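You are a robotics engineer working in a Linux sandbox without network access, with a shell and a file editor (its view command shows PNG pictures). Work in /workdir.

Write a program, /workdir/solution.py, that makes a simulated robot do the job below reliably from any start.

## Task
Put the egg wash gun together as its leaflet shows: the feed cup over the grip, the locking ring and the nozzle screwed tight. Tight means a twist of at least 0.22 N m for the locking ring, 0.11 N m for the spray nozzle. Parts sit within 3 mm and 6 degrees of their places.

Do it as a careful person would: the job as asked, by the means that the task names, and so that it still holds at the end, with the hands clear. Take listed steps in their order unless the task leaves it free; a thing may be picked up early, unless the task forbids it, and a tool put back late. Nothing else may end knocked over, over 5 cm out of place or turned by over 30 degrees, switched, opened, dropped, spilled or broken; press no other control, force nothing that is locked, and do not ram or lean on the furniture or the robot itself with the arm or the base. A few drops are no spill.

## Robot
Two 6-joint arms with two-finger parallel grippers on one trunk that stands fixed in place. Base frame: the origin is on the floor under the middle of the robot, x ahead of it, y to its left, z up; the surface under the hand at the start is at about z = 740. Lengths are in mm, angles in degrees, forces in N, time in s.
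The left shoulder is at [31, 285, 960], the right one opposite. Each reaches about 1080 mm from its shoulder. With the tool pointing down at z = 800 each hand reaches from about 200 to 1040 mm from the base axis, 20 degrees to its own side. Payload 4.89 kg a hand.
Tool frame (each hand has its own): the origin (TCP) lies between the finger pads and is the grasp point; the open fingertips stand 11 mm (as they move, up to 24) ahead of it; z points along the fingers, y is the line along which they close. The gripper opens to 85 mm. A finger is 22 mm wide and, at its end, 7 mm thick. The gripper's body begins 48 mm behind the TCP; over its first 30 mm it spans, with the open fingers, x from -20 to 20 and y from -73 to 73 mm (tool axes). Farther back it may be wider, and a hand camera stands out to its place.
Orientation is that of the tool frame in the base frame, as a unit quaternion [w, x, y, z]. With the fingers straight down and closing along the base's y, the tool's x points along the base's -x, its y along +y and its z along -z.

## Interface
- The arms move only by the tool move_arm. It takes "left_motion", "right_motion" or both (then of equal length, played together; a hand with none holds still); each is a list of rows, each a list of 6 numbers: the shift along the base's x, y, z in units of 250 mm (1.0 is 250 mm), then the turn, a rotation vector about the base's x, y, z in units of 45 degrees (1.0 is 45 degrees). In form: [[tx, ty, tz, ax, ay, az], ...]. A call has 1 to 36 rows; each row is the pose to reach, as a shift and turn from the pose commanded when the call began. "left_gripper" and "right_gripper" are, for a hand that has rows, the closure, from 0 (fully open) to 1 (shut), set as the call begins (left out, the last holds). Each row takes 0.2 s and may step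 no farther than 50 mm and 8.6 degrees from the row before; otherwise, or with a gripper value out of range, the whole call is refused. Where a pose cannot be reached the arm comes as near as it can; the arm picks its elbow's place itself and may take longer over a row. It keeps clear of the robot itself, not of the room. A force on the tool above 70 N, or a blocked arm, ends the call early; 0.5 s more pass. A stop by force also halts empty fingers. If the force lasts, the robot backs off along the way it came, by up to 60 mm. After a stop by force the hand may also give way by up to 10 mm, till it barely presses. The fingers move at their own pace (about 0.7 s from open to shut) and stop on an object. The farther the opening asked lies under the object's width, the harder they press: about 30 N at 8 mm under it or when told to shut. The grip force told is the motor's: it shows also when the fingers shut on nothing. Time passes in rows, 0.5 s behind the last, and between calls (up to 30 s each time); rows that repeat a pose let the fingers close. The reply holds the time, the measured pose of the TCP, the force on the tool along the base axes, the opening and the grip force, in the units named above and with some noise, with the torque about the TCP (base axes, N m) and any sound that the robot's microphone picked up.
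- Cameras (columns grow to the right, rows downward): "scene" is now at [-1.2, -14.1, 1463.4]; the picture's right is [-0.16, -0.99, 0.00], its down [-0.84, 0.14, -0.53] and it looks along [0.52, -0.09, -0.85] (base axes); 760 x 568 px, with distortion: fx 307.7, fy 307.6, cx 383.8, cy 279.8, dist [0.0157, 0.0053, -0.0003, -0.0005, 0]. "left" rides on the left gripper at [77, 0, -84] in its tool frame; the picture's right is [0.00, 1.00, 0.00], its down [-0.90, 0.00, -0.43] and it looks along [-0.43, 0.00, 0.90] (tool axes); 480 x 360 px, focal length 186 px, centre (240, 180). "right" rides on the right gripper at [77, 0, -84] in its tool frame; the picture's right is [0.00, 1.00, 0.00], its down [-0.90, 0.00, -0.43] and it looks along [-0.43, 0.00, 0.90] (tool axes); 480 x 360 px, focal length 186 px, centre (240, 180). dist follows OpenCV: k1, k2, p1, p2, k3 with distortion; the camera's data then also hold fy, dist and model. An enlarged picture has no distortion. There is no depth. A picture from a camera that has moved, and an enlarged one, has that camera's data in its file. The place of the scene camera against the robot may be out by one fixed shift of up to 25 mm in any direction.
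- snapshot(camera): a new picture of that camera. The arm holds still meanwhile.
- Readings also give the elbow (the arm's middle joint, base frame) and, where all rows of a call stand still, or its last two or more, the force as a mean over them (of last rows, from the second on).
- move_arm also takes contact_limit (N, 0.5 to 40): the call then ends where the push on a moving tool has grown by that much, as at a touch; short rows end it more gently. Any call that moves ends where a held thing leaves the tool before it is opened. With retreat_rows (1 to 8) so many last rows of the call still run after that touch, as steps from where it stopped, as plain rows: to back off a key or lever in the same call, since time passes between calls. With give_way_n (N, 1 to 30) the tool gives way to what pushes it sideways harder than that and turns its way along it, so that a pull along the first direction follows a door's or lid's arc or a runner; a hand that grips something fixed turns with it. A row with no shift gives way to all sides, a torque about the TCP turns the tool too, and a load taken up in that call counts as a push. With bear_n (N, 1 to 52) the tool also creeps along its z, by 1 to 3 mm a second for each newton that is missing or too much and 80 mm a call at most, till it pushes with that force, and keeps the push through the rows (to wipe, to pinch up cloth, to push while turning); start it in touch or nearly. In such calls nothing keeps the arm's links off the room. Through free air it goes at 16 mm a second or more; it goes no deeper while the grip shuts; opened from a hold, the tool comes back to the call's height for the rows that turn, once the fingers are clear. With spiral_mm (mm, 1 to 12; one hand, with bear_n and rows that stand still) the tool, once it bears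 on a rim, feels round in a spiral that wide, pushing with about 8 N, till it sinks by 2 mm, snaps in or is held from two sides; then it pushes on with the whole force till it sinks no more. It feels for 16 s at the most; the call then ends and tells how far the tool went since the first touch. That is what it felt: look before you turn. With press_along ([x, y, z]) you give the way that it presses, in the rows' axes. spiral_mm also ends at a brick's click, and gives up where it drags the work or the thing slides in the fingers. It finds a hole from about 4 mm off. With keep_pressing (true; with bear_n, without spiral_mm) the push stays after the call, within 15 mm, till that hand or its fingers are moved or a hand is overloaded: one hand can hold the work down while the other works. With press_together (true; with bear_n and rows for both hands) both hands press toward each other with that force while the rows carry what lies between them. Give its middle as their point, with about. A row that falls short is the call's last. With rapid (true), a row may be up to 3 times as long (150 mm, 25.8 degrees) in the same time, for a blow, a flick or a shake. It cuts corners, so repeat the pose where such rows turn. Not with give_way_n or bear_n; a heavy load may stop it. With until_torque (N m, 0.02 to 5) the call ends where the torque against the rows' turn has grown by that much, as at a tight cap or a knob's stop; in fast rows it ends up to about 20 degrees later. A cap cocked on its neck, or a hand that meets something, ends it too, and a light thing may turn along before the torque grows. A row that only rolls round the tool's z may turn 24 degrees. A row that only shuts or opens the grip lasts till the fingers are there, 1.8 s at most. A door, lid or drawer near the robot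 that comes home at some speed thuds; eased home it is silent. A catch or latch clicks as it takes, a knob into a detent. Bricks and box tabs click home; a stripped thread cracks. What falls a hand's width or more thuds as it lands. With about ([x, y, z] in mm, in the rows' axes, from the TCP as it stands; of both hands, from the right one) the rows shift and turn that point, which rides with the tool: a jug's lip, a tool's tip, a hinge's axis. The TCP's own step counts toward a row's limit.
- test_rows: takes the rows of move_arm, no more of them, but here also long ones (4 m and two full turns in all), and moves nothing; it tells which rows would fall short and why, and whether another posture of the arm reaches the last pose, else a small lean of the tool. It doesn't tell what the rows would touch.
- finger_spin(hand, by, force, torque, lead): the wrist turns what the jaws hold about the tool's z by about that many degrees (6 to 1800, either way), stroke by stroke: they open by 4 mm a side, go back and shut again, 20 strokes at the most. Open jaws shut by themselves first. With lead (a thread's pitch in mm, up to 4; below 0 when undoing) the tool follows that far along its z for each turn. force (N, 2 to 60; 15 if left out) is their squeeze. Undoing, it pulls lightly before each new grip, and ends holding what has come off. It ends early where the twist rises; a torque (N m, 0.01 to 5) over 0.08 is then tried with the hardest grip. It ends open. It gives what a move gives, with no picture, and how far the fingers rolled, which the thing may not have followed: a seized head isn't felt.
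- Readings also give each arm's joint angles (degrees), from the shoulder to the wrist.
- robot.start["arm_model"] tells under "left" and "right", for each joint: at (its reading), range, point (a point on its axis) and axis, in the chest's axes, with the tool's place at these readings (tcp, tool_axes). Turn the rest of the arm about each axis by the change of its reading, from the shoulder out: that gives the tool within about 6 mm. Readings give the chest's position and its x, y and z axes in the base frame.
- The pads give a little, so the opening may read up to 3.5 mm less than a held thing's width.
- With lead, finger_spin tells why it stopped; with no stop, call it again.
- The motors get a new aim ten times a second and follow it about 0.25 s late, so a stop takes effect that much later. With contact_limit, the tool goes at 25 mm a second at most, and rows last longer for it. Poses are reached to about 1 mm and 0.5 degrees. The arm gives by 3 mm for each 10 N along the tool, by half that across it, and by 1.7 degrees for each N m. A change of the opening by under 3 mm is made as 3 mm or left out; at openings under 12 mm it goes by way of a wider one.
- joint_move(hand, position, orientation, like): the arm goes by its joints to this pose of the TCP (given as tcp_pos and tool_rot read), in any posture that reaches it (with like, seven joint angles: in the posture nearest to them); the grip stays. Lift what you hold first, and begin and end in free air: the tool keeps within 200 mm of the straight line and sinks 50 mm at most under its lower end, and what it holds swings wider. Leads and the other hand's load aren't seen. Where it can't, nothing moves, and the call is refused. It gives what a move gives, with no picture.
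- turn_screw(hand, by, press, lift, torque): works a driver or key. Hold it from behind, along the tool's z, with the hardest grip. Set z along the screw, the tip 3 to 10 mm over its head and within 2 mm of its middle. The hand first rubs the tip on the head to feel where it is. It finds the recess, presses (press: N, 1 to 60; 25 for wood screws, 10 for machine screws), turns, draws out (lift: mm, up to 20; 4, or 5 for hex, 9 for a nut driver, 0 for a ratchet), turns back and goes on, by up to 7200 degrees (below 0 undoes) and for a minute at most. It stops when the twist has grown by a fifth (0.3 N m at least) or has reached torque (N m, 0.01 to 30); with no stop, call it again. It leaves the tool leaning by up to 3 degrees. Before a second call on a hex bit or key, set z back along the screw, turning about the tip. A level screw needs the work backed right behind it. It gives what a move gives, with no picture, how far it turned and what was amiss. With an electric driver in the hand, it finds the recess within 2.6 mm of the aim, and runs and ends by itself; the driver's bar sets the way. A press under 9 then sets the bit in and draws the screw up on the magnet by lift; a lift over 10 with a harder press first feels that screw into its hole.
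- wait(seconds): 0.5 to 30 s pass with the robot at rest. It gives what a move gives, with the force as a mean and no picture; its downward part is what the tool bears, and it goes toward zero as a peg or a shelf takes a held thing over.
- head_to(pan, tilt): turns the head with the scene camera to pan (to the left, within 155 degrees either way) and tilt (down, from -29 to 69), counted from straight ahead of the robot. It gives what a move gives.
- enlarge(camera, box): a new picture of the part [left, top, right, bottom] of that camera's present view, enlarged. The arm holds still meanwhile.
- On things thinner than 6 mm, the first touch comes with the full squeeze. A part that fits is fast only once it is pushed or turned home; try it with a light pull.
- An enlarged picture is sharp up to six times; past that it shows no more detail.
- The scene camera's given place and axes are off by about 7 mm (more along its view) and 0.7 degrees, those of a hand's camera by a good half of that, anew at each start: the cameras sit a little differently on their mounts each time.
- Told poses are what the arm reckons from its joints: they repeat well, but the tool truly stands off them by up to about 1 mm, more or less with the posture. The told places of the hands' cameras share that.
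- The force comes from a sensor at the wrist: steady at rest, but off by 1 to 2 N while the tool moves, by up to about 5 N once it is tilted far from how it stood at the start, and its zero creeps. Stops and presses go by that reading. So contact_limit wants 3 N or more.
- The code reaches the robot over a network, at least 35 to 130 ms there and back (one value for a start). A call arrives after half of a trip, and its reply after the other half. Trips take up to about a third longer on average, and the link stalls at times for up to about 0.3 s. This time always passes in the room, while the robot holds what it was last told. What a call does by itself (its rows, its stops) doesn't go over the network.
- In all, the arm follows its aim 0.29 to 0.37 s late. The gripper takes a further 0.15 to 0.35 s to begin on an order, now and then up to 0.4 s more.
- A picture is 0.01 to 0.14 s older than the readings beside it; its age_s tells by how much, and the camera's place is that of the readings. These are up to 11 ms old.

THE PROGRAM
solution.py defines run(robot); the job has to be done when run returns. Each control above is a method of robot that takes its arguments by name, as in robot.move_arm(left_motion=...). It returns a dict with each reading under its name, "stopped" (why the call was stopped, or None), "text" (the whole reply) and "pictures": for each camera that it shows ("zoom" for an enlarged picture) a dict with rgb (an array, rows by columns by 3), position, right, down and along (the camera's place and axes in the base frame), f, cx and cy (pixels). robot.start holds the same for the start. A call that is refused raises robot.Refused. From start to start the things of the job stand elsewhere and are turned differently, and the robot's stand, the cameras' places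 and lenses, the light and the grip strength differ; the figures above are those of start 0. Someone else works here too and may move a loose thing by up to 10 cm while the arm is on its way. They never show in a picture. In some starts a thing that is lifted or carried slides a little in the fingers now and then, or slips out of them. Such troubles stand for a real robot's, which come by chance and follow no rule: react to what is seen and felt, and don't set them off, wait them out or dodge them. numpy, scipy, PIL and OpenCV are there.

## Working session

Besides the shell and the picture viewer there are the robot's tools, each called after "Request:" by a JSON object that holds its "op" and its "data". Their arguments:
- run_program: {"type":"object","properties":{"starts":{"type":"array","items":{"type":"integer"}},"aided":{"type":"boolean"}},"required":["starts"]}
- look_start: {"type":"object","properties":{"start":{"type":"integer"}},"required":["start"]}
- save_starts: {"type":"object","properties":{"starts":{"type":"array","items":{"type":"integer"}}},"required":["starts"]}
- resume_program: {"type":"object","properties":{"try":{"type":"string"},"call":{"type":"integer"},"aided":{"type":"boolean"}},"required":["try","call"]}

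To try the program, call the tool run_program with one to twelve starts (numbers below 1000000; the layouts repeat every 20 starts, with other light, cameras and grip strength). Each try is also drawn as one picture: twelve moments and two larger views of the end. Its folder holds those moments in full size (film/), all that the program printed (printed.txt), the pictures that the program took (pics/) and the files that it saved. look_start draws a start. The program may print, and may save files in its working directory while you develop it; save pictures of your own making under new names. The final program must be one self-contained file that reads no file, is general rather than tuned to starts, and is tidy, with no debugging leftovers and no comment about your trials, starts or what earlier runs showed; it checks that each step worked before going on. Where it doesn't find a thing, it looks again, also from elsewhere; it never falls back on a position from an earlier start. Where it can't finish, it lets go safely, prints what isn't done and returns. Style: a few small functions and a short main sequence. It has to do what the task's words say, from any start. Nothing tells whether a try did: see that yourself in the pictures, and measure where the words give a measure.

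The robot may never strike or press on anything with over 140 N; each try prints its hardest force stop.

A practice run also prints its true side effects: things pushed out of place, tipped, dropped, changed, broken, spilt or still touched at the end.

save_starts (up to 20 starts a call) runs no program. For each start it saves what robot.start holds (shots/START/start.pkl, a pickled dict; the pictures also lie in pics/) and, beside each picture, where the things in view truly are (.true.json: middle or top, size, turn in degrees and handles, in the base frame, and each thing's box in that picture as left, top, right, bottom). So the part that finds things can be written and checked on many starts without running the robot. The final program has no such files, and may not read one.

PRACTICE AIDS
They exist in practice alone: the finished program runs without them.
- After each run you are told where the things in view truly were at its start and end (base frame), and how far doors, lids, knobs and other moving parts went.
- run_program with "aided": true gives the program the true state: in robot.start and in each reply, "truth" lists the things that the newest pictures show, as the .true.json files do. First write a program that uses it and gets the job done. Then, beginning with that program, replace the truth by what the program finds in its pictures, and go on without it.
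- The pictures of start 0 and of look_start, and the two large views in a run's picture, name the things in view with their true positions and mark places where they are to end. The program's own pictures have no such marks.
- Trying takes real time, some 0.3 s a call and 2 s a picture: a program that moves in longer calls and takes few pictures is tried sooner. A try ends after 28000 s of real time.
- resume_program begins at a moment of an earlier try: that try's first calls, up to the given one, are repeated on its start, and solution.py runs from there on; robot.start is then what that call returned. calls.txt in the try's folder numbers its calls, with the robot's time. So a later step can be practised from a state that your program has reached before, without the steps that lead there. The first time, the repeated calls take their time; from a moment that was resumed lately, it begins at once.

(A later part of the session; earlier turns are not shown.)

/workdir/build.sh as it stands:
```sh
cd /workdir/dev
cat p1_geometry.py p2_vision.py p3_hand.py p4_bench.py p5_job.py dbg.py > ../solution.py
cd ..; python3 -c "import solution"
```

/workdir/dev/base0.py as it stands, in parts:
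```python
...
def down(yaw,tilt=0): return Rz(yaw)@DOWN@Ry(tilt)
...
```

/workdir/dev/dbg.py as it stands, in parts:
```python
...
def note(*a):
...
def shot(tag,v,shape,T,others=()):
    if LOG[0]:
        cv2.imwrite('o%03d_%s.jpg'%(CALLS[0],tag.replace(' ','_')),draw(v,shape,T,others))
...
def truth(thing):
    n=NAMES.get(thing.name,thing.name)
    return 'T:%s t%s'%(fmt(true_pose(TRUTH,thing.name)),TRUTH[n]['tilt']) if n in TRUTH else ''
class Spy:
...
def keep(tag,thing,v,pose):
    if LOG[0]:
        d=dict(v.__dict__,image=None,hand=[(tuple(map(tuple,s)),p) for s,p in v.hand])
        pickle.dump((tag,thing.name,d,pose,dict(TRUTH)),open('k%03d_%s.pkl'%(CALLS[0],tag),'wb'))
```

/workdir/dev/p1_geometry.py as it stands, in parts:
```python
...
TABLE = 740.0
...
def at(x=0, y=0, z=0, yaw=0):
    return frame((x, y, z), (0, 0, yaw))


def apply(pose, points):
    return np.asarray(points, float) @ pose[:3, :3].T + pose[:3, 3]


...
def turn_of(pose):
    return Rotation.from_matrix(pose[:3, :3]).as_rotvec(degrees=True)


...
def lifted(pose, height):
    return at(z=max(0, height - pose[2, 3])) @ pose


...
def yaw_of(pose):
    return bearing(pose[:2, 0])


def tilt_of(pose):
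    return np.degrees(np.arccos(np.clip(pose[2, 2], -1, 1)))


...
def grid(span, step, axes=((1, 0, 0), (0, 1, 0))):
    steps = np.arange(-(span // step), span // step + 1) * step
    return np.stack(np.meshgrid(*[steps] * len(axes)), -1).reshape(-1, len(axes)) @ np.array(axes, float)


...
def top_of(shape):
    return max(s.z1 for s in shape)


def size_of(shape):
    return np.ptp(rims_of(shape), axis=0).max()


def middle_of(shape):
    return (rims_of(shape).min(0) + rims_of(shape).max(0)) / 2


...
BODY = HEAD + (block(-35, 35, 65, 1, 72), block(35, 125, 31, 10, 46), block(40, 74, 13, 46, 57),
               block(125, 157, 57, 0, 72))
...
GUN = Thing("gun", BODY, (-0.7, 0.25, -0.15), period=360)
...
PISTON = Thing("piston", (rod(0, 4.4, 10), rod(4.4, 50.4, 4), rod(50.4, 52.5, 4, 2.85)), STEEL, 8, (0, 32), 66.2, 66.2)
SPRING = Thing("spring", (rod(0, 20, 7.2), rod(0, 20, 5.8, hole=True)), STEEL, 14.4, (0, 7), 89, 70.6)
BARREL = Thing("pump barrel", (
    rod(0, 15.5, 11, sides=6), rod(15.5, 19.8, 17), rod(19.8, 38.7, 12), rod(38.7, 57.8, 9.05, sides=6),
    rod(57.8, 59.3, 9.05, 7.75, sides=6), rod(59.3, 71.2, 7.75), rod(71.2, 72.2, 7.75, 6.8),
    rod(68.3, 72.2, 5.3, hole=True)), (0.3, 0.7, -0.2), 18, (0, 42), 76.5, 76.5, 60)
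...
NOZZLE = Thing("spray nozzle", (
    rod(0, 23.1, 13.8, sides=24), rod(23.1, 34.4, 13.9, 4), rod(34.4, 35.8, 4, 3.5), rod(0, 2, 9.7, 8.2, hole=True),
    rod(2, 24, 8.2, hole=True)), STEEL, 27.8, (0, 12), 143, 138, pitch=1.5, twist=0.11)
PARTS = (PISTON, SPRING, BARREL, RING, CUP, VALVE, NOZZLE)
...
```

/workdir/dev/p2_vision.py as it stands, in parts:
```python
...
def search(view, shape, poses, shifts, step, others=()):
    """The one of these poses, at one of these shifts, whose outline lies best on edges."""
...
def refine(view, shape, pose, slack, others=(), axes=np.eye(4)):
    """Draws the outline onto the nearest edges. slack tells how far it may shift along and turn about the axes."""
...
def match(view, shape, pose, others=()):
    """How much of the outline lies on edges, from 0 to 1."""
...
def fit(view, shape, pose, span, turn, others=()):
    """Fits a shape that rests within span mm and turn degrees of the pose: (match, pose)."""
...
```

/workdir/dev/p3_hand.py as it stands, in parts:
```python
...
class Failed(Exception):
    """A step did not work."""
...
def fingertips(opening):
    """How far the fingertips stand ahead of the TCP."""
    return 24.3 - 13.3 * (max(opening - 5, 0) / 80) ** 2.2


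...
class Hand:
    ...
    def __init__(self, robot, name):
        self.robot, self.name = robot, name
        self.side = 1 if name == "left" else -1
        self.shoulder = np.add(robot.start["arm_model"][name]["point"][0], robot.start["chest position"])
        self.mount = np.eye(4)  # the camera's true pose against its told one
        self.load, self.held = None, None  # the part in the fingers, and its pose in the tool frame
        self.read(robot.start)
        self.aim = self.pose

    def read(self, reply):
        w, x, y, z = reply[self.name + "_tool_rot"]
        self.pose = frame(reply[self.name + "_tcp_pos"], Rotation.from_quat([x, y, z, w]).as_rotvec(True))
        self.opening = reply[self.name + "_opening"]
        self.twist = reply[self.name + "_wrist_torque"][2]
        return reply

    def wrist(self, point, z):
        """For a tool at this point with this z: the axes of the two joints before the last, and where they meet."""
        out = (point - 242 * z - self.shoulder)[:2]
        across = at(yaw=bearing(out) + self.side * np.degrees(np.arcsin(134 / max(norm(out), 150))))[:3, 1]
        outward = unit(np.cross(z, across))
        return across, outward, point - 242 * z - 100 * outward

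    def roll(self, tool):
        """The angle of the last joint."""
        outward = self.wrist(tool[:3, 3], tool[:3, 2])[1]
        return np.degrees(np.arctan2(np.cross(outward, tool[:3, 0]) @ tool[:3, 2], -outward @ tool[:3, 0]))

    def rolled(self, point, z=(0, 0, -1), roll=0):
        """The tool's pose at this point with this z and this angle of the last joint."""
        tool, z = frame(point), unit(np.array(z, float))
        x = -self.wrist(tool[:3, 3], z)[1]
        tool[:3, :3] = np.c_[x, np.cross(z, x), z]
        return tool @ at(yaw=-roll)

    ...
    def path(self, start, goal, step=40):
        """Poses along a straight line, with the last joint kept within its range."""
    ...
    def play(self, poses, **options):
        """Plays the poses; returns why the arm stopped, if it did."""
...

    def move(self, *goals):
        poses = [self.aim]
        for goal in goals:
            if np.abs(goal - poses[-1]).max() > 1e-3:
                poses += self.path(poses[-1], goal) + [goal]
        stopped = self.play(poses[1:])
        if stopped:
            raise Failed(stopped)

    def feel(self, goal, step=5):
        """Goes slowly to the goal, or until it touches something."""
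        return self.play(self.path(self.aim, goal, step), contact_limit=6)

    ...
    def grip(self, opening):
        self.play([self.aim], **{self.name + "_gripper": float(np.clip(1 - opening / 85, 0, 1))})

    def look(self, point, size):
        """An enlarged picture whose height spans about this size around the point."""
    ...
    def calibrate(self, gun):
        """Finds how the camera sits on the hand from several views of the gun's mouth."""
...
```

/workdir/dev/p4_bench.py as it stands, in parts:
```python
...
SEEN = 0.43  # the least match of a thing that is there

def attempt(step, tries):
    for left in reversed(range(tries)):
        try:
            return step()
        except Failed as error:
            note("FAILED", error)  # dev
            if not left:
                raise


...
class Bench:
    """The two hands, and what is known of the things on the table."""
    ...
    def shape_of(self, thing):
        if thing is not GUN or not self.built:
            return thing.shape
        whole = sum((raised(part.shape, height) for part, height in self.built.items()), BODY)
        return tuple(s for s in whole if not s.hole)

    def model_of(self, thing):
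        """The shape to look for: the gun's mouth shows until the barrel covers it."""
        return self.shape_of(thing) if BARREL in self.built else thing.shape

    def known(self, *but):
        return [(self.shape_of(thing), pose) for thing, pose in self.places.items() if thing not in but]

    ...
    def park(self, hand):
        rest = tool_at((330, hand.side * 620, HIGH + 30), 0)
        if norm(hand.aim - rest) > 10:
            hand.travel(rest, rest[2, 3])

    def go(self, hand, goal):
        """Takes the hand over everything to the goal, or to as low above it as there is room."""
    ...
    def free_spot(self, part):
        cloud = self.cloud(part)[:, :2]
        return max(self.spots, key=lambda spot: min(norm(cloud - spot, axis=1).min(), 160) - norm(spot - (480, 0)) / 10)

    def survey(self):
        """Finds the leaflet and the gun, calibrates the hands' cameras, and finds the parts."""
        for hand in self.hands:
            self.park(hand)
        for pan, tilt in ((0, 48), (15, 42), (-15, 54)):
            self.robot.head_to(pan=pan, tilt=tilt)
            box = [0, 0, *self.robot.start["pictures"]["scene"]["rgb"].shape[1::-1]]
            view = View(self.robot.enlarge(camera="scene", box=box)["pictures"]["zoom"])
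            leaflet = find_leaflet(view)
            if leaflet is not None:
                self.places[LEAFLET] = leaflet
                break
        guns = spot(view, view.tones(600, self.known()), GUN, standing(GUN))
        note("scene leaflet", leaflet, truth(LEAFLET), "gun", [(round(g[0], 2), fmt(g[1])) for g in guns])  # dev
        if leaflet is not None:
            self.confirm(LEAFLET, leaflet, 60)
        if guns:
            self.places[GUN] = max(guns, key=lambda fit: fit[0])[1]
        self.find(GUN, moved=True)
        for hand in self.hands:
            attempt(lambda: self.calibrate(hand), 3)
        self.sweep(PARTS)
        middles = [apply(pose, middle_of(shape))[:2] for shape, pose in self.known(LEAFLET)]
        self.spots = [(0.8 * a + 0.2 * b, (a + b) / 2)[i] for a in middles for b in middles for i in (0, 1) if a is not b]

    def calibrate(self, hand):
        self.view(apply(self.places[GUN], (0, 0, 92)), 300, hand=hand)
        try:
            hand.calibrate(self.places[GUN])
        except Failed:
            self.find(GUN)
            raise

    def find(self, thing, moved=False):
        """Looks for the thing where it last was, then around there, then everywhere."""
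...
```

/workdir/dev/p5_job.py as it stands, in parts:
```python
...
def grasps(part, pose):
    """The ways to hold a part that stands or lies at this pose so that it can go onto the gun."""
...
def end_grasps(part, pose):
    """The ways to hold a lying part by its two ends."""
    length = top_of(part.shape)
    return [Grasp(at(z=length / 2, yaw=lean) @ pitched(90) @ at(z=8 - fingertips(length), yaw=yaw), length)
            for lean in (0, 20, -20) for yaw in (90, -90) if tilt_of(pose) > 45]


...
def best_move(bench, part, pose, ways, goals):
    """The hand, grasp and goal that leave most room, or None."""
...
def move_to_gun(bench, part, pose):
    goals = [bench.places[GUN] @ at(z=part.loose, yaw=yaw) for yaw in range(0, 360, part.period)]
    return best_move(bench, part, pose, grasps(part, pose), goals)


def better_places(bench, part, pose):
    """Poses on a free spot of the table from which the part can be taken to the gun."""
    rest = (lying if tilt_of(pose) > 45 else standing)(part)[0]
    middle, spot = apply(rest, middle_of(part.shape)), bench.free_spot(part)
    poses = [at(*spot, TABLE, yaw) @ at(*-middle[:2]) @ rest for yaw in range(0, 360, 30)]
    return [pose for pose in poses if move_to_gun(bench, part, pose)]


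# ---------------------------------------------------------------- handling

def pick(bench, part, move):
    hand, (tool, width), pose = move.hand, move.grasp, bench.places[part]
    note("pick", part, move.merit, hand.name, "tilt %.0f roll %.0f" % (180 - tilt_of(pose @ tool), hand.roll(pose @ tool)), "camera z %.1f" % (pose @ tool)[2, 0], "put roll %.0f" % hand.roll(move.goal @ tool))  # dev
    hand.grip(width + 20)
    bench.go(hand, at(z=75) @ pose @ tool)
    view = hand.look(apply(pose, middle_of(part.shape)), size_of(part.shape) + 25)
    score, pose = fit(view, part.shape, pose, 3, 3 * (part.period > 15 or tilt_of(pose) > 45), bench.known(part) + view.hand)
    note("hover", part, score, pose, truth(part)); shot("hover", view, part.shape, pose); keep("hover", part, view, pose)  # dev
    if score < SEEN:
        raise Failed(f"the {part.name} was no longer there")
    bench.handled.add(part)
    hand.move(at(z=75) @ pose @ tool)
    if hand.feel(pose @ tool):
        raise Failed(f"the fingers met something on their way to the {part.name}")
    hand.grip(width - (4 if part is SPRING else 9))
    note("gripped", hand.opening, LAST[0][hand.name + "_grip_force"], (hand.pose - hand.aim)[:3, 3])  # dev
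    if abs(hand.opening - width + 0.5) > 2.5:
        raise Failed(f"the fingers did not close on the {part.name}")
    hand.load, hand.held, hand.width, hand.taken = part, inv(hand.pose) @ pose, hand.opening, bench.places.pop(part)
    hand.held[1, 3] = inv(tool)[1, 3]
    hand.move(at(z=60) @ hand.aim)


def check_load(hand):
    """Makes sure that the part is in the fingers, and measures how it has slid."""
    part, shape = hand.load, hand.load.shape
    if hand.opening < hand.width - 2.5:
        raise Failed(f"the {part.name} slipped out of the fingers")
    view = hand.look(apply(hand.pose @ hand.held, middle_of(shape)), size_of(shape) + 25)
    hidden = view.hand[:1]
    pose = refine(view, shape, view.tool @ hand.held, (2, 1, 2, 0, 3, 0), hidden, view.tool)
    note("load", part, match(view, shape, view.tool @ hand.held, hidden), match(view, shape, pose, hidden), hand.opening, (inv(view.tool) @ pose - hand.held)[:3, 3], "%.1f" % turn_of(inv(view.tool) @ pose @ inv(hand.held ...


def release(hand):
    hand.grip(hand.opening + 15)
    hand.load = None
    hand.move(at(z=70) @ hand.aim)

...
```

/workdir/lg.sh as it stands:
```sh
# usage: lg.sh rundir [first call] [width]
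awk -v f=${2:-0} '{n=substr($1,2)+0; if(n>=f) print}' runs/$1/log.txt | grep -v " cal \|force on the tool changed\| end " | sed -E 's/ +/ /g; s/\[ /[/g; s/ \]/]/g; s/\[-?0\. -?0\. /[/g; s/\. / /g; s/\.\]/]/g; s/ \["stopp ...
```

```bash
cd /workdir/dev; cp p5_job.py p5_job_v1.bak; python3 - <<'EOF'
import re
s=open('p5_job.py').read()
head=s[:s.index('# ---------------------------------------------------------------- handling')]
new='''# ---------------------------------------------------------------- handling

def pick(bench, part, move):
    hand, (tool, width), pose = move.hand, move.grasp, bench.places[part]
    note("pick", part, move.merit, hand.name, "tilt %.0f roll %.0f" % (180 - tilt_of(pose @ tool), hand.roll(pose @ tool)), "camera z %.1f" % (pose @ tool)[2, 0], "put roll %.0f" % hand.roll(move.goal @ tool))  # dev
    hand.grip(width + 20)
    bench.go(hand, at(z=75) @ pose @ tool)
    view = hand.look(apply(pose, middle_of(part.shape)), size_of(part.shape) + 25)
    score, pose = fit(view, part.shape, pose, 3, 3 * (part.period > 15 or tilt_of(pose) > 45), bench.known(part) + view.hand)
    note("hover", part, score, pose, truth(part)); shot("hover", view, part.shape, pose); keep("hover", part, view, pose)  # dev
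    if score < SEEN:
        raise Failed(f"the {part.name} was no longer there")
    bench.handled.add(part)
    bench.places[part] = pose
    hand.move(at(z=75) @ pose @ tool)
    if hand.feel(pose @ tool):
        raise Failed(f"the fingers met something on their way to the {part.name}")
    hand.grip(width - (4 if part is SPRING else 9))
    note("gripped", hand.opening, LAST[0][hand.name + "_grip_force"], (hand.pose - hand.aim)[:3, 3])  # dev
    if abs(hand.opening - width + 0.5) > 2.5:
        raise Failed(f"the fingers did not close on the {part.name}")
    hand.load, hand.held, hand.width = part, inv(hand.pose) @ pose, hand.opening
    hand.held[1, 3] = inv(tool)[1, 3]
    try:
        hand.move(at(z=12) @ hand.aim, step=4)
        check_load(hand)
    except Failed:
        hand.feel(at(z=-12) @ hand.aim, 2)
        release(hand)
        raise
    del bench.places[part]
    hand.move(at(z=50) @ hand.aim, step=10)


def check_load(hand):
    """Makes sure that the part is in the fingers, and follows it if it has slid a little."""
    part, shape = hand.load, hand.load.shape
    view = hand.look(apply(hand.pose @ hand.held, middle_of(shape)), size_of(shape) + 25)
    hidden, expected = view.hand[:1], view.tool @ hand.held
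    pose = search(view, shape, [expected], grid(12, 1, [(0, 0, 1)]), 1, hidden)
    pose = refine(view, shape, pose, (2, 1, 2, 0, 3, 0), hidden, view.tool)
    slide, turn = (pose - expected)[:3, 3], norm(turn_of(pose @ inv(expected)))
    note("load", part, match(view, shape, expected, hidden), match(view, shape, pose, hidden), hand.opening, (inv(view.tool) @ pose - hand.held)[:3, 3], "%.1f" % turn_of(inv(view.tool) @ pose @ inv(hand.held))[1], "exp", expected, truth(part)); shot("load", view, shape, pose, hidden); keep("load", part, view, expected)  # dev
    if not hand.holds() or match(view, shape, pose, hidden) < 0.3 or norm(slide) > 7:
        raise Failed(f"the {part.name} slipped in the fingers")
    if norm(slide[:2]) > 1.8 or abs(slide[2]) > 2.5 or turn > 2.5:
        note("adopted")  # dev
        hand.held = inv(view.tool) @ pose


def release(hand):
    hand.grip(hand.opening + 15)
    hand.load = None
    hand.move(at(z=70) @ hand.aim, step=15)


def set_down(bench, hand, pose):
    part = hand.load
    bench.go(hand, at(z=40) @ pose @ inv(hand.held))
    hand.feel(at(z=-1) @ pose @ inv(hand.held), 3)
    bench.places[part] = pose
    release(hand)


def measure_gun(bench, hand, cover=()):
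    """Measures where the gun stands now; cover lists (shape, pose) that may hide some of it."""
    gun, shape = bench.places[GUN], bench.model_of(GUN)
    view = hand.look(apply(gun, (10, 0, top_of(shape) - 25)), 120)
    score, gun = fit(view, shape, gun, 8, 9, [*cover, *view.hand])
    note("gun", score, gun, truth(GUN)); shot("gun", view, shape, gun, [*cover, *view.hand]); keep("gun", GUN, view, gun)  # dev
    if score < SEEN - 0.05:
        raise Failed("the gun was no longer there")
    bench.places[GUN] = gun
    return view


def insert(bench, hand, yaw):
    """Lowers the hand's load onto the gun at this yaw, and tells whether it has come far enough down."""
    part, top = hand.load, top_of(bench.shape_of(GUN))

    def tool(height):
        return bench.places[GUN] @ at(z=height, yaw=yaw) @ inv(hand.held)

    def excess():
        return (hand.pose @ hand.held)[2, 3] - TABLE - part.loose

    above = tool(top + 35)
    bench.go(hand, hand.rolled(above[:3, 3], roll=hand.roll(above)) @ at(-25, 40))
    measure_gun(bench, hand)
    bench.go(hand, tool(top + 35))
    check_load(hand)
    hand.move(tool(top + 35), tool(top + 8))
    for _ in range(3):
        stopped = hand.feel(tool(part.loose - (0 if part is SPRING else 4)))
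        note("down", bool(stopped), excess(), truth(part))  # dev
        if excess() < 2:
            break
        hand.play([hand.aim], bear_n=8, spiral_mm=3, press_along=[0, 0, -1])
        hand.aim = hand.pose
        note("spiral", excess(), LAST[0][hand.name + "_ft_force"], hand.pose @ hand.held, truth(part))  # dev
        if excess() < 2:
            break
    check_load(hand)
    return excess() < 2.5


def put_on(bench, move):
    hand, yaw = move.hand, yaw_of(inv(bench.places[GUN]) @ move.goal)
    for offset in (0, 3, -3):
        if insert(bench, hand, yaw + offset):
            return release(hand)
        hand.move(at(z=50) @ hand.aim, step=5)
    raise Failed(f"the {hand.load.name} did not go onto the gun")


def sits(bench, hand, part, height):
    """Whether the part is on the gun at this height."""
    bench.go(hand, hand.rolled(apply(bench.places[GUN], (0, 0, height + top_of(part.shape) + 70))) @ at(-25))
    view = measure_gun(bench, hand, [(part.shape, bench.places[GUN] @ at(z=height))])
    gun = bench.places[GUN]
    hidden = view.hand + ([(BODY, gun)] if part in (PISTON, SPRING, BARREL) else [])
    pose = search(view, part.shape, [gun @ at(z=height + 8)], grid(16, 0.5, [(0, 0, 1)]), 0.8, hidden)
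    pose = refine(view, part.shape, pose, (0.3, 0.3, 2, 0, 0, 2 * (part.period > 15)), hidden)
    note("sits", part, match(view, part.shape, pose, hidden), pose[2, 3] - TABLE, pose, truth(part)); shot("sits", view, part.shape, pose, hidden); keep("sits", part, view, pose)  # dev
    return match(view, part.shape, pose, hidden) > SEEN and abs(pose[2, 3] - TABLE - height) < 3 or part is NOZZLE  # dev nozzle


def screw(bench, hand, part):
    point = apply(bench.places[GUN], (0, 0, part.loose + part.hold[1] + fingertips(part.width)))
    hand.grip(part.width + 14)
    bench.go(hand, at(z=70) @ hand.rolled(point))
    hand.feel(hand.rolled(point))
    for _ in range(4):
        reply = hand.read(bench.robot.finger_spin(hand=hand.name, by=1200, force=25, torque=1.6 * part.twist, lead=part.pitch))
        hand.aim = hand.pose
        note("spin", hand.pose, hand.opening, hand.roll(hand.pose))  # dev
        if reply["stopped"]:
            break
    hand.move(at(z=70) @ hand.aim, step=15)
    if "torque asked for" not in str(reply["stopped"]) or not sits(bench, hand, part, part.seat):
        raise Failed(f"the {part.name} did not come tight")


def recover(bench, part):
    """After a step that went wrong: frees the hands, and looks for the gun again."""
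    for hand in bench.hands:
        if not hand.holds():
            hand.load = None
        hand.move(lifted(hand.aim, TABLE + 260), step=15)
    bench.find(GUN)
    for hand in bench.hands:
        if hand.load:
            rest = (lying if abs(hand.held[2, 2]) < 0.7 else standing)(part)[0]
            set_down(bench, hand, at(*bench.free_spot(part), TABLE) @ rest)
    bench.find(part)


def mount(bench, part):
    if part not in bench.places:
        bench.find(part)
    pose = bench.places[part]
    if not move_to_gun(bench, part, pose):
        move = best_move(bench, part, pose, grasps(part, pose) + end_grasps(part, pose), better_places(bench, part, pose))
        if not move:
            raise Failed(f"no hand can take the {part.name}")
        pick(bench, part, move)
        set_down(bench, move.hand, move.goal)
        bench.find(part)
    move = move_to_gun(bench, part, bench.places[part])
    pick(bench, part, move)
    put_on(bench, move)
    if not sits(bench, move.hand, part, part.loose if part.twist else part.seat):
        raise Failed(f"the {part.name} does not sit on the gun")
    return move.hand


def run(robot):
    robot = Spy(robot)  # dev
    bench = Bench(robot)
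    try:
        bench.survey()
        for part in PARTS:
            hand = attempt(lambda: mount(bench, part), 3, lambda: recover(bench, part))
            if part.twist:
                screw(bench, hand, part)
            bench.built[part] = part.seat
    except Failed as error:
        print("Not done:", error)
    for hand in bench.hands:
        bench.park(hand)
    for t in (GUN,) + PARTS: note("end", t, truth(t))  # dev
'''
open('p5_job.py','w').write(head+new)

s=open('p3_hand.py').read()
s=s.replace('''        self.load, self.held = None, None  # the part in the fingers, and its pose in the tool frame
''','''        self.load, self.held, self.width = None, None, 0  # the part in the fingers, its pose in them, their opening
''')
s=s.replace('''    def wrist(self, point, z):''','''    def holds(self):
        return self.load is not None and abs(self.opening - self.width) < 2

    def wrist(self, point, z):''')
s=s.replace('''    def move(self, *goals):''','''    def move(self, *goals, step=40):''').replace("self.path(poses[-1], goal) + [goal]","self.path(poses[-1], goal, step) + [goal]")
open('p3_hand.py','w').write(s)

s=open('p4_bench.py').read()
s=s.replace('''def attempt(step, tries):
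    for left in reversed(range(tries)):
        try:
            return step()
        except Failed as error:
            note("FAILED", error)  # dev
            if not left:
                raise
''','''def attempt(step, tries, mend):
    """Tries the step so many times, and mends things in between."""
    for count in range(1, tries + 1):
        try:
            if count > 1:
                mend()
            return step()
        except Failed as error:
            note("FAILED", error)  # dev
            if count == tries:
                raise
''')
s=s.replace("attempt(lambda: self.calibrate(hand), 3)","attempt(lambda: self.calibrate(hand), 3, lambda: self.find(GUN))")
s=s.replace('''        try:
            hand.calibrate(self.places[GUN])
        except Failed:
            self.find(GUN)
            raise
''','''        hand.calibrate(self.places[GUN])
''')
open('p4_bench.py','w').write(s)
EOF
cd ..; sh build.sh
```

```text
(no output)
```

Request:
{"op": "run_program", "data": {"starts": [61,68,60], "aided": true}}

```text
start 61: the program ran to its end; ended at 687 s after 331 calls; force stops 0; side effects: none; picture: runs/029_start61/film.png
truly, at the start (base frame, mm): spray gun body middle [521.0, -51.0, 786.0], turned 10.0 degrees; gun piston middle [354.0, 16.0, 766.0], turned -113.0 degrees; piston spring middle [613.0, 77.0, 750.0], turned 24.0 degrees; pump barrel middle [564.0, 165.0, 776.0], turned 26.0 degrees; feed cup middle [429.0, -250.0, 765.0], turned 10.0 degrees; swirl valve middle [378.0, 216.0, 748.0], turned -27.0 degrees; locking ring middle [413.0, 108.0, 751.0], turned -115.0 degrees; spray nozzle middle [533.0, 104.0, 754.0], turned 22.0 degrees; cube tin middle [615.0, -510.0, 767.0], turned -90.0 degrees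; cube tin middle [715.0, -510.0, 767.0], turned -90.0 degrees; leaflet middle [788.0, -9.0, 873.0], turned -86.0 degrees; cube tin middle [615.0, -602.0, 767.0], turned -90.0 degrees; cube tin middle [715.0, -602.0, 767.0], turned -90.0 degrees
truly, at the end (base frame, mm): spray gun body middle [521.0, -51.0, 786.0], turned 10.0 degrees; gun piston middle [462.0, -62.0, 832.0], turned -104.0 degrees; piston spring middle [463.0, -62.0, 821.0], turned 39.0 degrees; pump barrel middle [463.0, -62.0, 853.0], turned 11.0 degrees; feed cup middle [429.0, -250.0, 765.0], turned 10.0 degrees; swirl valve middle [378.0, 216.0, 748.0], turned -27.0 degrees; locking ring middle [462.0, -62.0, 836.0], turned -119.0 degrees; spray nozzle middle [533.0, 104.0, 754.0], turned 22.0 degrees; frozen plain dough roll middle [595.0, -725.0, 764.0], turned -90.0 degrees; cube tin middle [615.0, -602.0, 767.0], turned -90.0 degrees
Not done: the arm fell short

start 68: the program ran to its end; ended at 968 s after 346 calls; force stops 0; side effects: none; picture: runs/029_start68/film.png
truly, at the start (base frame, mm): spray gun body middle [576.0, -19.0, 786.0], turned 59.0 degrees; gun piston middle [402.0, 96.0, 766.0], turned 16.0 degrees; piston spring middle [448.0, 102.0, 750.0], turned -178.0 degrees; pump barrel middle [455.0, 157.0, 776.0], turned 168.0 degrees; feed cup middle [410.0, -107.0, 765.0], turned -28.0 degrees; swirl valve middle [476.0, -186.0, 748.0], turned -169.0 degrees; locking ring middle [695.0, 248.0, 751.0], turned -74.0 degrees; spray nozzle middle [607.0, 139.0, 754.0], turned -176.0 degrees; leaflet middle [810.0, -81.0, 873.0], turned -102.0 degrees
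truly, at the end (base frame, mm): spray gun body middle [579.0, -21.0, 786.0], turned 56.0 degrees; gun piston middle [545.0, -71.0, 832.0], turned -18.0 degrees; piston spring middle [545.0, -71.0, 821.0], turned 137.0 degrees; pump barrel middle [545.0, -71.0, 853.0], turned 176.0 degrees; feed cup middle [570.0, -34.0, 863.0], turned 56.0 degrees; locking ring middle [545.0, -71.0, 830.0], turned -128.0 degrees; spray nozzle middle [545.0, -71.0, 896.0], turned -167.0 degrees

start 60: the program ran to its end; ended at 817 s after 342 calls; force stops 0; side effects: none; picture: runs/029_start60/film.png
truly, at the start (base frame, mm): spray gun body middle [525.0, -2.0, 786.0], turned -35.0 degrees; gun piston middle [364.0, 196.0, 766.0], turned -56.0 degrees; piston spring middle [545.0, -281.0, 750.0], turned -166.0 degrees; pump barrel middle [380.0, -41.0, 776.0], turned -70.0 degrees; feed cup middle [302.0, -53.0, 765.0], turned 84.0 degrees; swirl valve middle [408.0, 223.0, 748.0], turned 9.0 degrees; locking ring middle [484.0, -165.0, 751.0], turned -179.0 degrees; spray nozzle middle [392.0, 114.0, 754.0], turned -101.0 degrees; cube tin middle [615.0, -610.0, 767.0], turned -90.0 degrees; cube tin middle [715.0, -610.0, 767.0], turned -90.0 degrees; leaflet middle [801.0, -113.0, 873.0], turned -82.0 degrees; cube tin middle [615.0, -702.0, 767.0], turned -90.0 degrees
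truly, at the end (base frame, mm): spray gun body middle [526.0, 0.0, 786.0], turned -36.0 degrees; gun piston middle [477.0, 34.0, 832.0], turned -93.0 degrees; piston spring middle [477.0, 35.0, 821.0], turned -133.0 degrees; pump barrel middle [477.0, 35.0, 853.0], turned -35.0 degrees; feed cup middle [513.0, 9.0, 863.0], turned -35.0 degrees; swirl valve middle [346.0, 220.0, 749.0], turned 9.0 degrees; locking ring middle [477.0, 35.0, 830.0], turned -170.0 degrees; spray nozzle middle [392.0, 114.0, 754.0], turned -101.0 degrees; cube tin middle [615.0, -610.0, 767.0], turned -90.0 degrees; cube tin middle [615.0, -702.0, 767.0], turned -90.0 degrees
Not done: the swirl valve was not found
```

```bash
cd /workdir; sh lg.sh 029_start68 180 200; echo; sh lg.sh 029_start61 150 200
```

```text
#180 load pump barrel 0.53 0.61 18.0 [0.08 -0.06 1.4] -0.0 exp [545.7 -71.4 817.5] [-0.04 0.12 59.4] T:[545 -71 817] [179] t0
#184 gun 0.58 [545.4 -71.3] [59.7] T:[545.1 -70.4] [59] t0
#184 sits pump barrel 0.74 75.7 [545.6 -71.5 815.7] [59.0] T:[545 -71 817] [179] t0
#184 pick locking ring 51.5 left tilt 0 roll 3 camera z -0.0 put roll 4
#187 hover locking ring 0.77 [694.4 247.3] [0] T:[695 248] [-74] t0
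#190 gripped 49.3 35.1 [-0.06 0.03 -0.29]
#192 load locking ring 0.42 0.70 49.3 [0.07 -0.16 1.6] -0.1 exp [694.7 247.5 753.0] [-0.01 0.07 0.02] T:[695 248 752] [-74] t0
#195 gun 0.59 [545.1 -71.3] [59.1] T:[545.1 -70.4] [59] t0
#197 load locking ring 0.43 0.70 49.3 [-0.15 -0.17 1.8] -0.3 exp [544.9 -70.9 924.8] [0.04 -0.04 -30.5] T:[545 -71 924] [-105] t0
#199 down True 0.00 T:[545 -71 826] [-105] t0
#200 load locking ring 0.35 0.54 49.3 [0.27 -0.14 1.4] 0.2 exp [545.2 -71.6 826.6] [-0.02 -0.01 -30.5] T:[545 -71 826] [-105] t0
#204 gun 0.57 [545.4 -71.3] [59.6] T:[545.1 -71.4] [59] t0
#204 sits locking ring 0.67 85.1 [545.3 -71.3 825.1] [59.6] T:[545 -71 826] [-105] t0
#208 finger_spin None ['fingers rolled: 870.0', 'strokes: 6']
#208 spin [544.7 -71.4 849.9] [179.8 -7.0 0] 73.7 -150.2
#209 finger_spin the twist at the wrist rose to the torque asked for ['fingers rolled: 226.0', 'strokes: 4', 'stopped: the twist at the wrist rose to the torque asked for']
#209 spin [545.9 -71.4 849.3] [7.9 -179.8 -0.72] 73.3 39.3
#212 gun 0.56 [545.4 -71.2] [56.1] T:[545.4 -70.7] [56] t0
#212 sits locking ring 0.61 78.8 [545.5 -71.3 818.8] [56.1] T:[546 -71 820] [-129] t0
#212 pick feed cup 48.6 right tilt 0 roll -51 camera z -0.0 put roll 30
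#218 hover feed cup 0.65 [369.9 -86.3] [-28.2] T:[370.5 -86.0] [-28] t0
#221 gripped 49.3 35.5 [-0.44 0.43 -0.23]
#223 load feed cup 0.58 0.64 49.3 [0.72 0.1 0.53] 0.5 exp [369.7 -86.9 752.3] [-0.01 0.04 -28.1] T:[369.5 -86.0 752] [-28] t0
#226 gun 0.59 [545.4 -72.0] [55.8] T:[545.4 -70.7] [56] t0
#228 load feed cup 0.59 0.65 49.3 [0.57 0.05 0.55] 0.3 exp [544.1 -72.3 924.2] [0.12 0.6 55.6] T:[544.3 -71.6 923] [55] t1
#230 down True 0.75 T:[545 -71.0 839] [56] t1
#231 load feed cup 0.56 0.61 48.8 [0.72 0 0.1] 0.6 exp [544.9 -72.0 840.0] [-0.02 0.55 55.9] T:[545 -71.0 839] [56] t1
#235 gun 0.59 [545.0 -71.9] [54.0] T:[545.4 -70.7] [56] t0
#235 sits feed cup 0.59 100.8 [545.0 -71.6 840.8] [55.6] T:[545 -71.0 835] [56] t3
#235 pick swirl valve 50.5 right tilt 0 roll 2 camera z -0.0 put roll -14
#238 hover swirl valve 0.75 [475.9 -187.3] [0] T:[476 -186] [-169] t0
#241 gripped 12.8 27.5 [-0.19 0.37 -0.02]
#243 load swirl valve 0.73 0.73 12.8 [-0.47 0.03 0.28] -0.2 exp [475.2 -187.9 752.3] [-0.05 0.06 -0.03] T:[476 -187 752] [-169] t1
#246 gun 0.56 [545.0 -71.9] [56.6] T:[545.4 -70.7] [56] t0
#248 load swirl valve 0.74 0.74 12.8 [-0.52 0.02 0.42] -0.0 exp [544.4 -73.0 923.6] [0.08 0.09 -3.4] T:[545 -72 923] [-173] t1
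#250 down True -0.20 T:[545 -72 884] [-173] t0
#251 load swirl valve 0.70 0.71 12.8 [-0.2 -0.03 0] 0.4 exp [544.9 -72.3 884.4] [0.11 0.09 -3.4] T:[545 -72 884] [-173] t0
#255 gun 0.63 [545.0 -71.8] [56.5] T:[545.4 -70.7] [56] t0
#255 sits swirl valve 0.73 143.9 [545.1 -72.1 883.9] [56.5] T:[545 -72 884] [-173] t0
#255 pick spray nozzle 49.8 left tilt 0 roll -72 camera z -0.0 put roll -6
#261 hover spray nozzle 0.68 [624.8 139.7 753.9] [125.4 4.0 -125.4] T:[624.9 140.2 754] [125.2 4.3 -125.2] t90
#264 gripped 35.6 31.4 [-0.29 -0.17 0.03]
#266 load spray nozzle 0.57 0.71 35.6 [0.76 -0.33 0.69] -1.4 exp [624.4 139.5 766.6] [125.3 4.0 -125.4] T:[598.1 155.1 766] [49.7 79.6 -49.7] t90
#273 confirm spray nozzle 0.53 [447.8 115.8 753.9] [90.4 52.7 -90.4] T:[425.4 108 754] [23.5 87.7 -23.5] t90
#275 confirm spray nozzle 0.58 [449.7 114.7 753.9] [90.2 52.8 -90.2] T:[425.4 108 754] [23.5 87.7 -23.5] t90
#278 confirm spray nozzle 0.42 [439.9 93.4 753.9] [-45.9 81.2 45.9] T:[425.4 108 754] [23.5 87.7 -23.5] t90
#278 pick spray nozzle 48.5 right tilt 30 roll 21 camera z -0.5 put roll 13
#284 hover spray nozzle 0.58 [449.2 113.5 753.9] [90.4 52.6 -90.4] T:[425.4 108 754] [23.5 87.7 -23.5] t90
#287 gripped 27.3 35.4 [-0.5 -0.31 -0.19]
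#289 load spray nozzle 0.48 0.49 27.3 [-0.34 -0.13 0.66] -0.1 exp [448.5 112.8 766.2] [90.3 52.6 -90.4] T:[425.4 109 766] [23.5 87.7 -23.5] t90
#292 gun 0.54 [545.1 -72.1] [56.1] T:[545.4 -70.7] [56] t0
#294 load spray nozzle 0.29 0.47 27.3 [8.6 0.25 -4.9] -0.2 exp [544.1 -72.7 935.8] [0.08 0 -123.9] T:[543 -74 936] [42] t3
#294 FAILED the spray nozzle slipped in the fingers
#297 confirm gun 0.63 [545.1 -72.1] [56.7] T:[545.4 -70.7] [56] t0
#308 confirm spray nozzle 0.52 [438.7 107.0 753.9] [1.3 89.9 -1.3] T:[456 83 754] [-69.2 69.2 69.2] t90
#310 confirm spray nozzle 0.52 [438.4 103.2 753.9] [-1.3 89.9 1.3] T:[456 83 754] [-69.2 69.2 69.2] t90
#313 confirm spray nozzle 0.49 [462.0 101.1 753.9] [-127.1 0.19 127.1] T:[456 83 754] [-69.2 69.2 69.2] t90
#313 pick spray nozzle 48.6 right tilt 30 roll -30 camera z 0.5 put roll 3
#316 off [0.95 0.32] 17
#319 hover spray nozzle 0.61 [438.4 103.8 753.9] [-0.88 90 0.88] T:[456 83 754] [-69.2 69.2 69.2] t90
#322 gripped 27.3 35.1 [-0.29 -0.12 -0.19]
#324 load spray nozzle 0.62 0.63 27.3 [-0.51 -0.31 1.1] 0.1 exp [438.3 103.0 765.5] [-0.89 90.0 0.89] T:[456.3 86 765] [-70.0 68.8 70.0] t90
#327 gun 0.49 [545.2 -72.2] [53.7] T:[545.4 -70.7] [56] t0
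#329 load spray nozzle 0.65 0.64 27.3 [0.95 -0.09 -1.2] 0.9 exp [544.2 -72.7 935.6] [-0.06 0.37 23.8] T:[546 -71 936] [-172] t2
#331 down True -0.91 T:[546 -71 883] [-172] t0
#332 load spray nozzle 0.64 0.64 27.3 [-0.39 0.12 0.5] 0.1 exp [543.7 -72.3 881.7] [0.05 0.05 23.9] T:[546 -71 883] [-172] t0
#336 gun 0.63 [545.1 -71.9] [56.9] T:[545.4 -70.7] [56] t0
#336 sits spray nozzle 0.47 143.2 [545.0 -72.0 883.2] [56.9] T:[546 -71 883] [-172] t0
#340 finger_spin None ['fingers rolled: 1050.0', 'strokes: 7']
#340 spin [545.3 -71.2 914.4] [160.3 80.3 0.54] 41.1 -149.7
#341 finger_spin the twist at the wrist rose to the torque asked for ['fingers rolled: 18.0', 'strokes: 2', 'stopped: the twist at the wrist rose to the torque asked for']
#341 spin [545.4 -71 914.7] [-42.9 174.5 -1.0] 41.1 4.6
#344 gun 0.63 [545.1 -71.9] [56.8] T:[545.4 -70.7] [56] t0
#344 sits spray nozzle 0.45 138.5 [545.0 -72.0 878.5] [56.8] T:[545 -71 878] [-167] t0

#150 down False 0.60 T:[463 -62 830] [36] t0
#151 load spring 0.57 0.57 14.4 [-1.0 -0.03 1.9] 1.0 exp [462.9 -61.4 830.6] [0 0.26 25.1] T:[463 -62 830] [36] t0
#155 gun 0.55 [462.2 -61.6] [10.4] T:[461.9 -61.4] [10] t0
#155 sits spring 0.70 71.6 [462.5 -61.3 811.6] [10.4] T:[463 -62 811] [40] t0
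#155 pick pump barrel 48.3 left tilt 0 roll 9 camera z -0.0 put roll 18
#158 hover pump barrel 0.66 [563.7 165.5] [26.4] T:[564 165] [26] t0
#160 off [0.99 0.52] 18
#161 gripped 17.9 35.3 [0 -0.1 0]
#163 load pump barrel 0.25 0.61 17.9 [-1.2 0.18 12.3] -0.4 exp [563.4 165.8 753.3] [0.02 0.09 26.4] T:[565 165] [26] t0
#166 FAILED the pump barrel slipped in the fingers
#171 confirm gun 0.61 [463.0 -61.9] [10.1] T:[461.9 -61.4] [10] t0
#172 off [1.4 0.34] 22
#176 confirm pump barrel 0.68 [564.9 165.5] [25.7] T:[565 165] [26] t0
#176 pick pump barrel 48.3 left tilt 0 roll 9 camera z -0.0 put roll 18
#179 hover pump barrel 0.67 [565.2 165.3] [25.6] T:[565 165] [26] t0
#182 gripped 17.9 35.9 [-0.33 -0.5 0.34]
#184 load pump barrel 0.55 0.60 17.9 [0.02 -0.03 0.55] -0.1 exp [565.6 165.0 752.9] [0.1 0.03 25.7] T:[565 165 752] [26] t0
#187 gun 0.61 [462.5 -61.6] [10.5] T:[461.9 -61.4] [10] t0
#189 load pump barrel 0.58 0.62 17.9 [0.4 0.02 0.46] 0.1 exp [462.6 -61.3 894.2] [-0.02 -0.08 10.8] T:[462 -61 894] [11] t0
#191 down True -0.20 T:[463 -62 817] [11] t0
#192 load pump barrel 0.60 0.62 17.9 [0.65 0.04 0.19] 0.2 exp [463.6 -61.9 817.4] [-0.04 -0.11 10.8] T:[463 -62 817] [11] t0
#196 gun 0.55 [462.4 -61.8] [10.8] T:[461.9 -61.4] [10] t0
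#196 sits pump barrel 0.75 77.1 [462.6 -61.7 817.1] [10.6] T:[463 -62 817] [11] t0
#196 pick locking ring 50.1 left tilt 0 roll -5 camera z -0.0 put roll 4
#199 hover locking ring 0.79 [413.4 108.7] [0] T:[413 108] [-115] t0
#202 gripped 49.7 35.0 [0.31 0.3 -0.09]
#204 load locking ring 0.67 0.68 49.7 [0.11 -0.06 0.36] -0.4 exp [413.7 109.4 752.8] [0.09 0.1 -0.02] T:[414 109 752] [-115] t0
#207 gun 0.57 [462.6 -61.9] [10.7] T:[461.9 -61.4] [10] t0
#209 load locking ring 0.71 0.73 49.7 [0.07 -0.06 0.42] -0.4 exp [463.1 -61.0 924.4] [0.36 0.03 -4.1] T:[463 -62 924] [-119] t0
#211 down True -0.10 T:[462 -62 826] [-119] t0
#212 load locking ring 0.56 0.58 49.7 [0.14 -0.06 0.33] -0.3 exp [462.4 -61.2 826.2] [0.22 0.07 -4.1] T:[462 -62 826] [-119] t0
#216 gun 0.51 [459.8 -60.4] [10.3] T:[461.9 -61.4] [10] t0
#216 sits locking ring 0.49 90.5 [460.0 -60.5 830.5] [10.3] T:[462 -62 826] [-119] t0
#216 FAILED the locking ring does not sit on the gun
#220 off [0.99 0.49] 22
#221 off [1 0.31] 3
#222 confirm gun 0.49 [463.2 -62.0] [9.3] T:[461.9 -61.4] [10] t0
#223 off [1.0 0.43] 22
#231 off [0.95 0.29] 8
#237 off [0.97 0.24] 8
#257 candidate locking ring 0.45
#259 confirm locking ring 0.38 [538.2 -29.2 764.9] [-79.8 61.7 79.8] T:[462 -62 826] [-119] t0
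#261 confirm locking ring 0.19 [521.7 -42.8 764.9] [-71.6 67.7 71.6] T:[462 -62 826] [-119] t0
#263 off [0.99 0.48] 12
#264 confirm locking ring 0.23 [523.0 -11.9 764.9] [67.1 70.6 -67.1] T:[462 -62 826] [-119] t0
#264 candidate locking ring 0.45
#266 confirm locking ring 0.17 [546.1 -89.5] [0] T:[462 -62 826] [-119] t0
#266 candidate locking ring 0.42
#267 off [1.2 0.19] 17
#268 confirm locking ring 0.36 [236 -269.7 764.9] [80.4 61.3 -80.4] T:[462 -62 826] [-119] t0
#268 candidate locking ring 0.42
#269 off [1 0.23] 19
#270 confirm locking ring 0.26 [648.4 -22.7 764.9] [-126.6 1.3 126.6] T:[462 -62 826] [-119] t0
#270 candidate locking ring 0.39
#272 confirm locking ring 0.19 [404.1 -277.9 764.9] [64.7 72.0 -64.7] T:[462 -62 826] [-119] t0
#272 candidate locking ring 0.38
#273 off [29.9 0.16] 22
#273 FAILED the arm fell short
#275 confirm gun 0.49 [463.2 -61.8] [9.3] T:[461.9 -61.4] [10] t0
#276 off [0.97 0.28] 22
#298 off [0.94 0.35] 8
#309 candidate locking ring 0.46
#311 confirm locking ring 0.48 [530.5 -9.3 764.9] [58.3 75.5 -58.3] T:[462 -62 826] [-119] t0
#313 confirm locking ring 0.21 [517.3 -23.7 764.9] [54.2 77.6 -54.2] T:[462 -62 826] [-119] t0
#315 off [1 0.36] 12
#316 confirm locking ring 0.18 [520.2 -44.2 764.9] [-73.7 66.2 73.7] T:[462 -62 826] [-119] t0
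#316 candidate locking ring 0.45
#318 confirm locking ring 0.18 [543.6 -90.2] [0] T:[462 -62 826] [-119] t0
#318 candidate locking ring 0.42
#319 off [0.92 0.53] 17
#320 confirm locking ring 0.32 [234.5 -269.9 764.9] [79.7 61.8 -79.7] T:[462 -62 826] [-119] t0
#320 candidate locking ring 0.41
#322 confirm locking ring 0.32 [629.6 -20.0 764.9] [123.3 8.2 -123.3] T:[462 -62 826] [-119] t0
#322 candidate locking ring 0.38
#324 confirm locking ring 0.20 [542.3 -94.0 764.9] [-91.2 51.8 91.2] T:[462 -62 826] [-119] t0
#324 candidate locking ring 0.37
#328 confirm locking ring 0.26 [236.8 264.6] [0] T:[462 -62 826] [-119] t0
#328 candidate locking ring 0.37
#330 off [48.7 1.9] 22
#330 FAILED the arm fell short
#331 off [1.1 0.26] 22
```

```bash
cd /workdir; sh lg.sh 029_start60 150 200
```

```text
#151 down False 0.39 T:[476 33 835] [-142] t0
#152 load spring 0.48 0.69 14.3 [-0.38 -0 -3] 0.7 exp [477.7 33.9 829.3] [-0.45 -0.02 39.6] T:[476 33 835] [-142] t0
#152 adopted
#155 gun 0.55 [476.5 33.4] [-35.0] T:[475.8 32.4] [-35] t0
#157 load spring 0.71 0.68 14.3 [0.11 0.01 -0.11] 0.8 exp [477.7 33.8 893.9] [-0.19 -0.14 42.8] T:[476 32 897] [-139] t0
#159 down False 0.30 T:[476 32 832] [-139] t0
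#160 load spring 0.60 0.59 14.3 [-0.61 0.02 -0.31] -1.2 exp [477.6 33.9 828.9] [-0.25 0.12 42.8] T:[476 32 832] [-139] t0
#164 gun 0.58 [476.8 33.0] [-35.4] T:[475.8 32.4] [-35] t0
#164 sits spring 0.65 67.7 [476.9 32.9 807.7] [-35.4] T:[475 32 811] [-132] t0
#164 pick pump barrel 45.9 right tilt 0 roll -14 camera z -0.0 put roll 20
#165 off [0.92 0.33] 3
#167 hover pump barrel 0.63 [380.7 -40.1] [50.9] T:[380 -41] [-70] t0
#170 gripped 18.1 23.4 [0.01 0.19 -0.26]
#172 load pump barrel 0.50 0.61 18.1 [0.77 -0.11 0.67] 0.1 exp [381.3 -39.1 751.5] [-0.1 0 50.9] T:[380 -40 751] [-69] t1
#175 gun 0.55 [476.8 33.3] [-33.5] T:[475.8 32.4] [-35] t0
#177 load pump barrel 0.49 0.61 18.1 [0.21 -0.11 1.1] 0.0 exp [476.7 34.1 893.0] [-0.13 0.06 86.4] T:[476 33 893] [-34] t1
#179 down True 13.9 T:[476 33 830] [-34] t2
#180 move_arm None ['the right tool went since the first touch: [-0.2, 0.5, -0.5]']
#180 off [14.4 2.4] 3
#180 spiral -0.50 [4.4, 3.1, 7.3] [476.2 33.9 816] [-0 -0.04 84.0] T:[476 34 816] [-36] t2
#181 load pump barrel 0.55 0.60 18.1 [-0.77 -0.2 -0.19] -1.5 exp [477.2 34.6 815.6] [-0.17 -0.03 83.9] T:[476 34 816] [-36] t2
#183 off [5.2 1.0] 8
#185 gun 0.53 [477.8 34.6] [-33.2] T:[476.8 34.4] [-35] t0
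#185 sits pump barrel 0.73 76.3 [478.0 34.8 816.3] [-35.5] T:[477 34 817] [-36] t0
#185 pick locking ring 51.0 right tilt 0 roll -0 camera z -0.0 put roll 7
#188 hover locking ring 0.74 [484.1 -164.7] [0] T:[484 -165] [-179] t0
#191 gripped 50.0 24.2 [0.21 -0.13 0.31]
#193 load locking ring 0.47 0.69 50.0 [0.98 -0.08 0.45] -0.1 exp [484.8 -164.4 751.8] [-0.16 -0.03 -0.04] T:[484 -165 752] [-179] t0
#196 gun 0.59 [478.0 34.8] [-35.6] T:[476.8 34.4] [-35] t0
#198 load locking ring 0.50 0.68 50.0 [0.69 -0.09 0.7] -0.4 exp [478.8 35.8 923.9] [-0.19 0.05 24.4] T:[477 35 924] [-154] t0
#200 down True -0.10 T:[477 34 826] [-155] t0
#201 load locking ring 0.37 0.53 50.0 [1.0 -0.07 0.54] -0.5 exp [478.6 35.4 825.6] [-0.19 0.24 24.4] T:[477 34 826] [-155] t0
#205 gun 0.55 [477.6 35.0] [-35.1] T:[476.8 34.4] [-35] t0
#205 sits locking ring 0.67 85.2 [477.5 34.9 825.2] [-35.1] T:[477 34 826] [-155] t0
#209 finger_spin None ['fingers rolled: 1050.0', 'strokes: 7']
#209 spin [476.9 33.9 848.7] [-150.8 -97.2 -0.54] 74.0 -149.0
#210 finger_spin the twist at the wrist rose to the torque asked for ['fingers rolled: 38.0', 'strokes: 2', 'stopped: the twist at the wrist rose to the torque asked for']
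#210 spin [476.9 34.2 849] [-114.7 138.4 0.54] 74.0 44.5
#213 gun 0.53 [478 35.1] [-35.6] T:[477.4 35.2] [-36] t0
#213 sits locking ring 0.63 78.9 [478.0 35.1 818.9] [-35.6] T:[477 35 820] [-170] t0
#213 pick feed cup 46.7 right tilt 0 roll 43 camera z -0.0 put roll -65
#216 hover feed cup 0.64 [297.8 -96.6] [83.8] T:[297.3 -97.4] [84] t0
#219 gripped 48.9 22.7 [0.2 0.18 0.27]
#221 load feed cup 0.53 0.62 48.9 [1.0 -0.11 0.78] 0.5 exp [298.5 -96.0 751.5] [-0.22 0.07 83.7] T:[298.3 -97.4 752] [84] t0
#225 gun 0.58 [477.9 35.2] [-35.3] T:[477.4 35.2] [-36] t0
#227 load feed cup 0.36 0.59 48.9 [0.4 -0.23 5.9] -1.1 exp [478.7 35.9 923.4] [-0.17 -0.16 -35.4] T:[477.3 35.6 918] [-35] t1
#227 adopted
#229 down True 16.9 T:[477.3 34.6 856] [-35] t1
#230 move_arm stopped in row 3 (right hand): it sank and bears again, or is held from two sides; the commanded pose is now the measured one ['the right tool went since the first touch: [-0.5, 0.1, -18
#230 spiral -1.5 [-1.1, -0.4, 1.9] [476.1 35.0 837.4] [0.41 1.6 -34.9] T:[477.3 34.6 834] [-35] t4
#231 load feed cup 0.54 0.59 48.9 [0.69 -0.04 -2.2] 1.8 exp [476.7 35.7 837.5] [0.31 1.5 -34.9] T:[477.3 34.6 834] [-35] t4
#235 gun 0.55 [477.7 35.0] [-36.0] T:[477.4 35.2] [-36] t0
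#235 sits feed cup 0.60 100.0 [478.0 35.0 840.0] [-36.9] T:[476.3 34.6 835] [-35] t3
#235 pick swirl valve 50.6 left tilt 0 roll -5 camera z -0.0 put roll 8
#239 off [1.1 0.29] 22
#240 hover swirl valve 0.83 [408.8 223.5] [0] T:[408 223] [9] t0
#241 off [1.1 0.46] 4
#243 gripped 3.2 0.00 [-0.48 0.14 -0.22]
#243 FAILED the fingers did not close on the swirl valve
#248 confirm gun 0.56 [477.9 35.1] [-35.8] T:[477.4 35.2] [-36] t0
#252 confirm swirl valve 0.12 [409.0 214.7] [0] T:[346 220] [9] t0
#254 candidate swirl valve 0.30
#256 confirm swirl valve 0.32 [357.2 219.8 746.4] [-125.6 3.4 125.6] T:[346 220] [9] t0
#289 candidate swirl valve 0.58
#291 off [1.2 0.37] 20
#292 confirm swirl valve 0.41 [337.4 223.7 746.4] [16.7 88.8 -16.7] T:[346 220] [9] t0
#294 confirm swirl valve 0.36 [336.9 222.1 746.4] [11.7 89.4 -11.7] T:[346 220] [9] t0
#296 off [1.3 0.26] 10
#297 confirm swirl valve 0.37 [355.9 217.2 746.4] [-119.0 16.0 119.0] T:[346 220] [9] t0
#297 FAILED the swirl valve was not found
#303 confirm gun 0.57 [477.9 35.2] [-35.9] T:[477.4 35.2] [-36] t0
#305 off [0.93 0.38] 4
#322 off [0.91 0.32] 19
#329 off [0.94 0.33] 8
#335 off [1.0 0.46] 8
#338 candidate swirl valve 0.58
#341 confirm swirl valve 0.35 [338.9 226.1 746.4] [26.0 87.2 -26.0] T:[346 220] [9] t0
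#341 FAILED the swirl valve was not found
```

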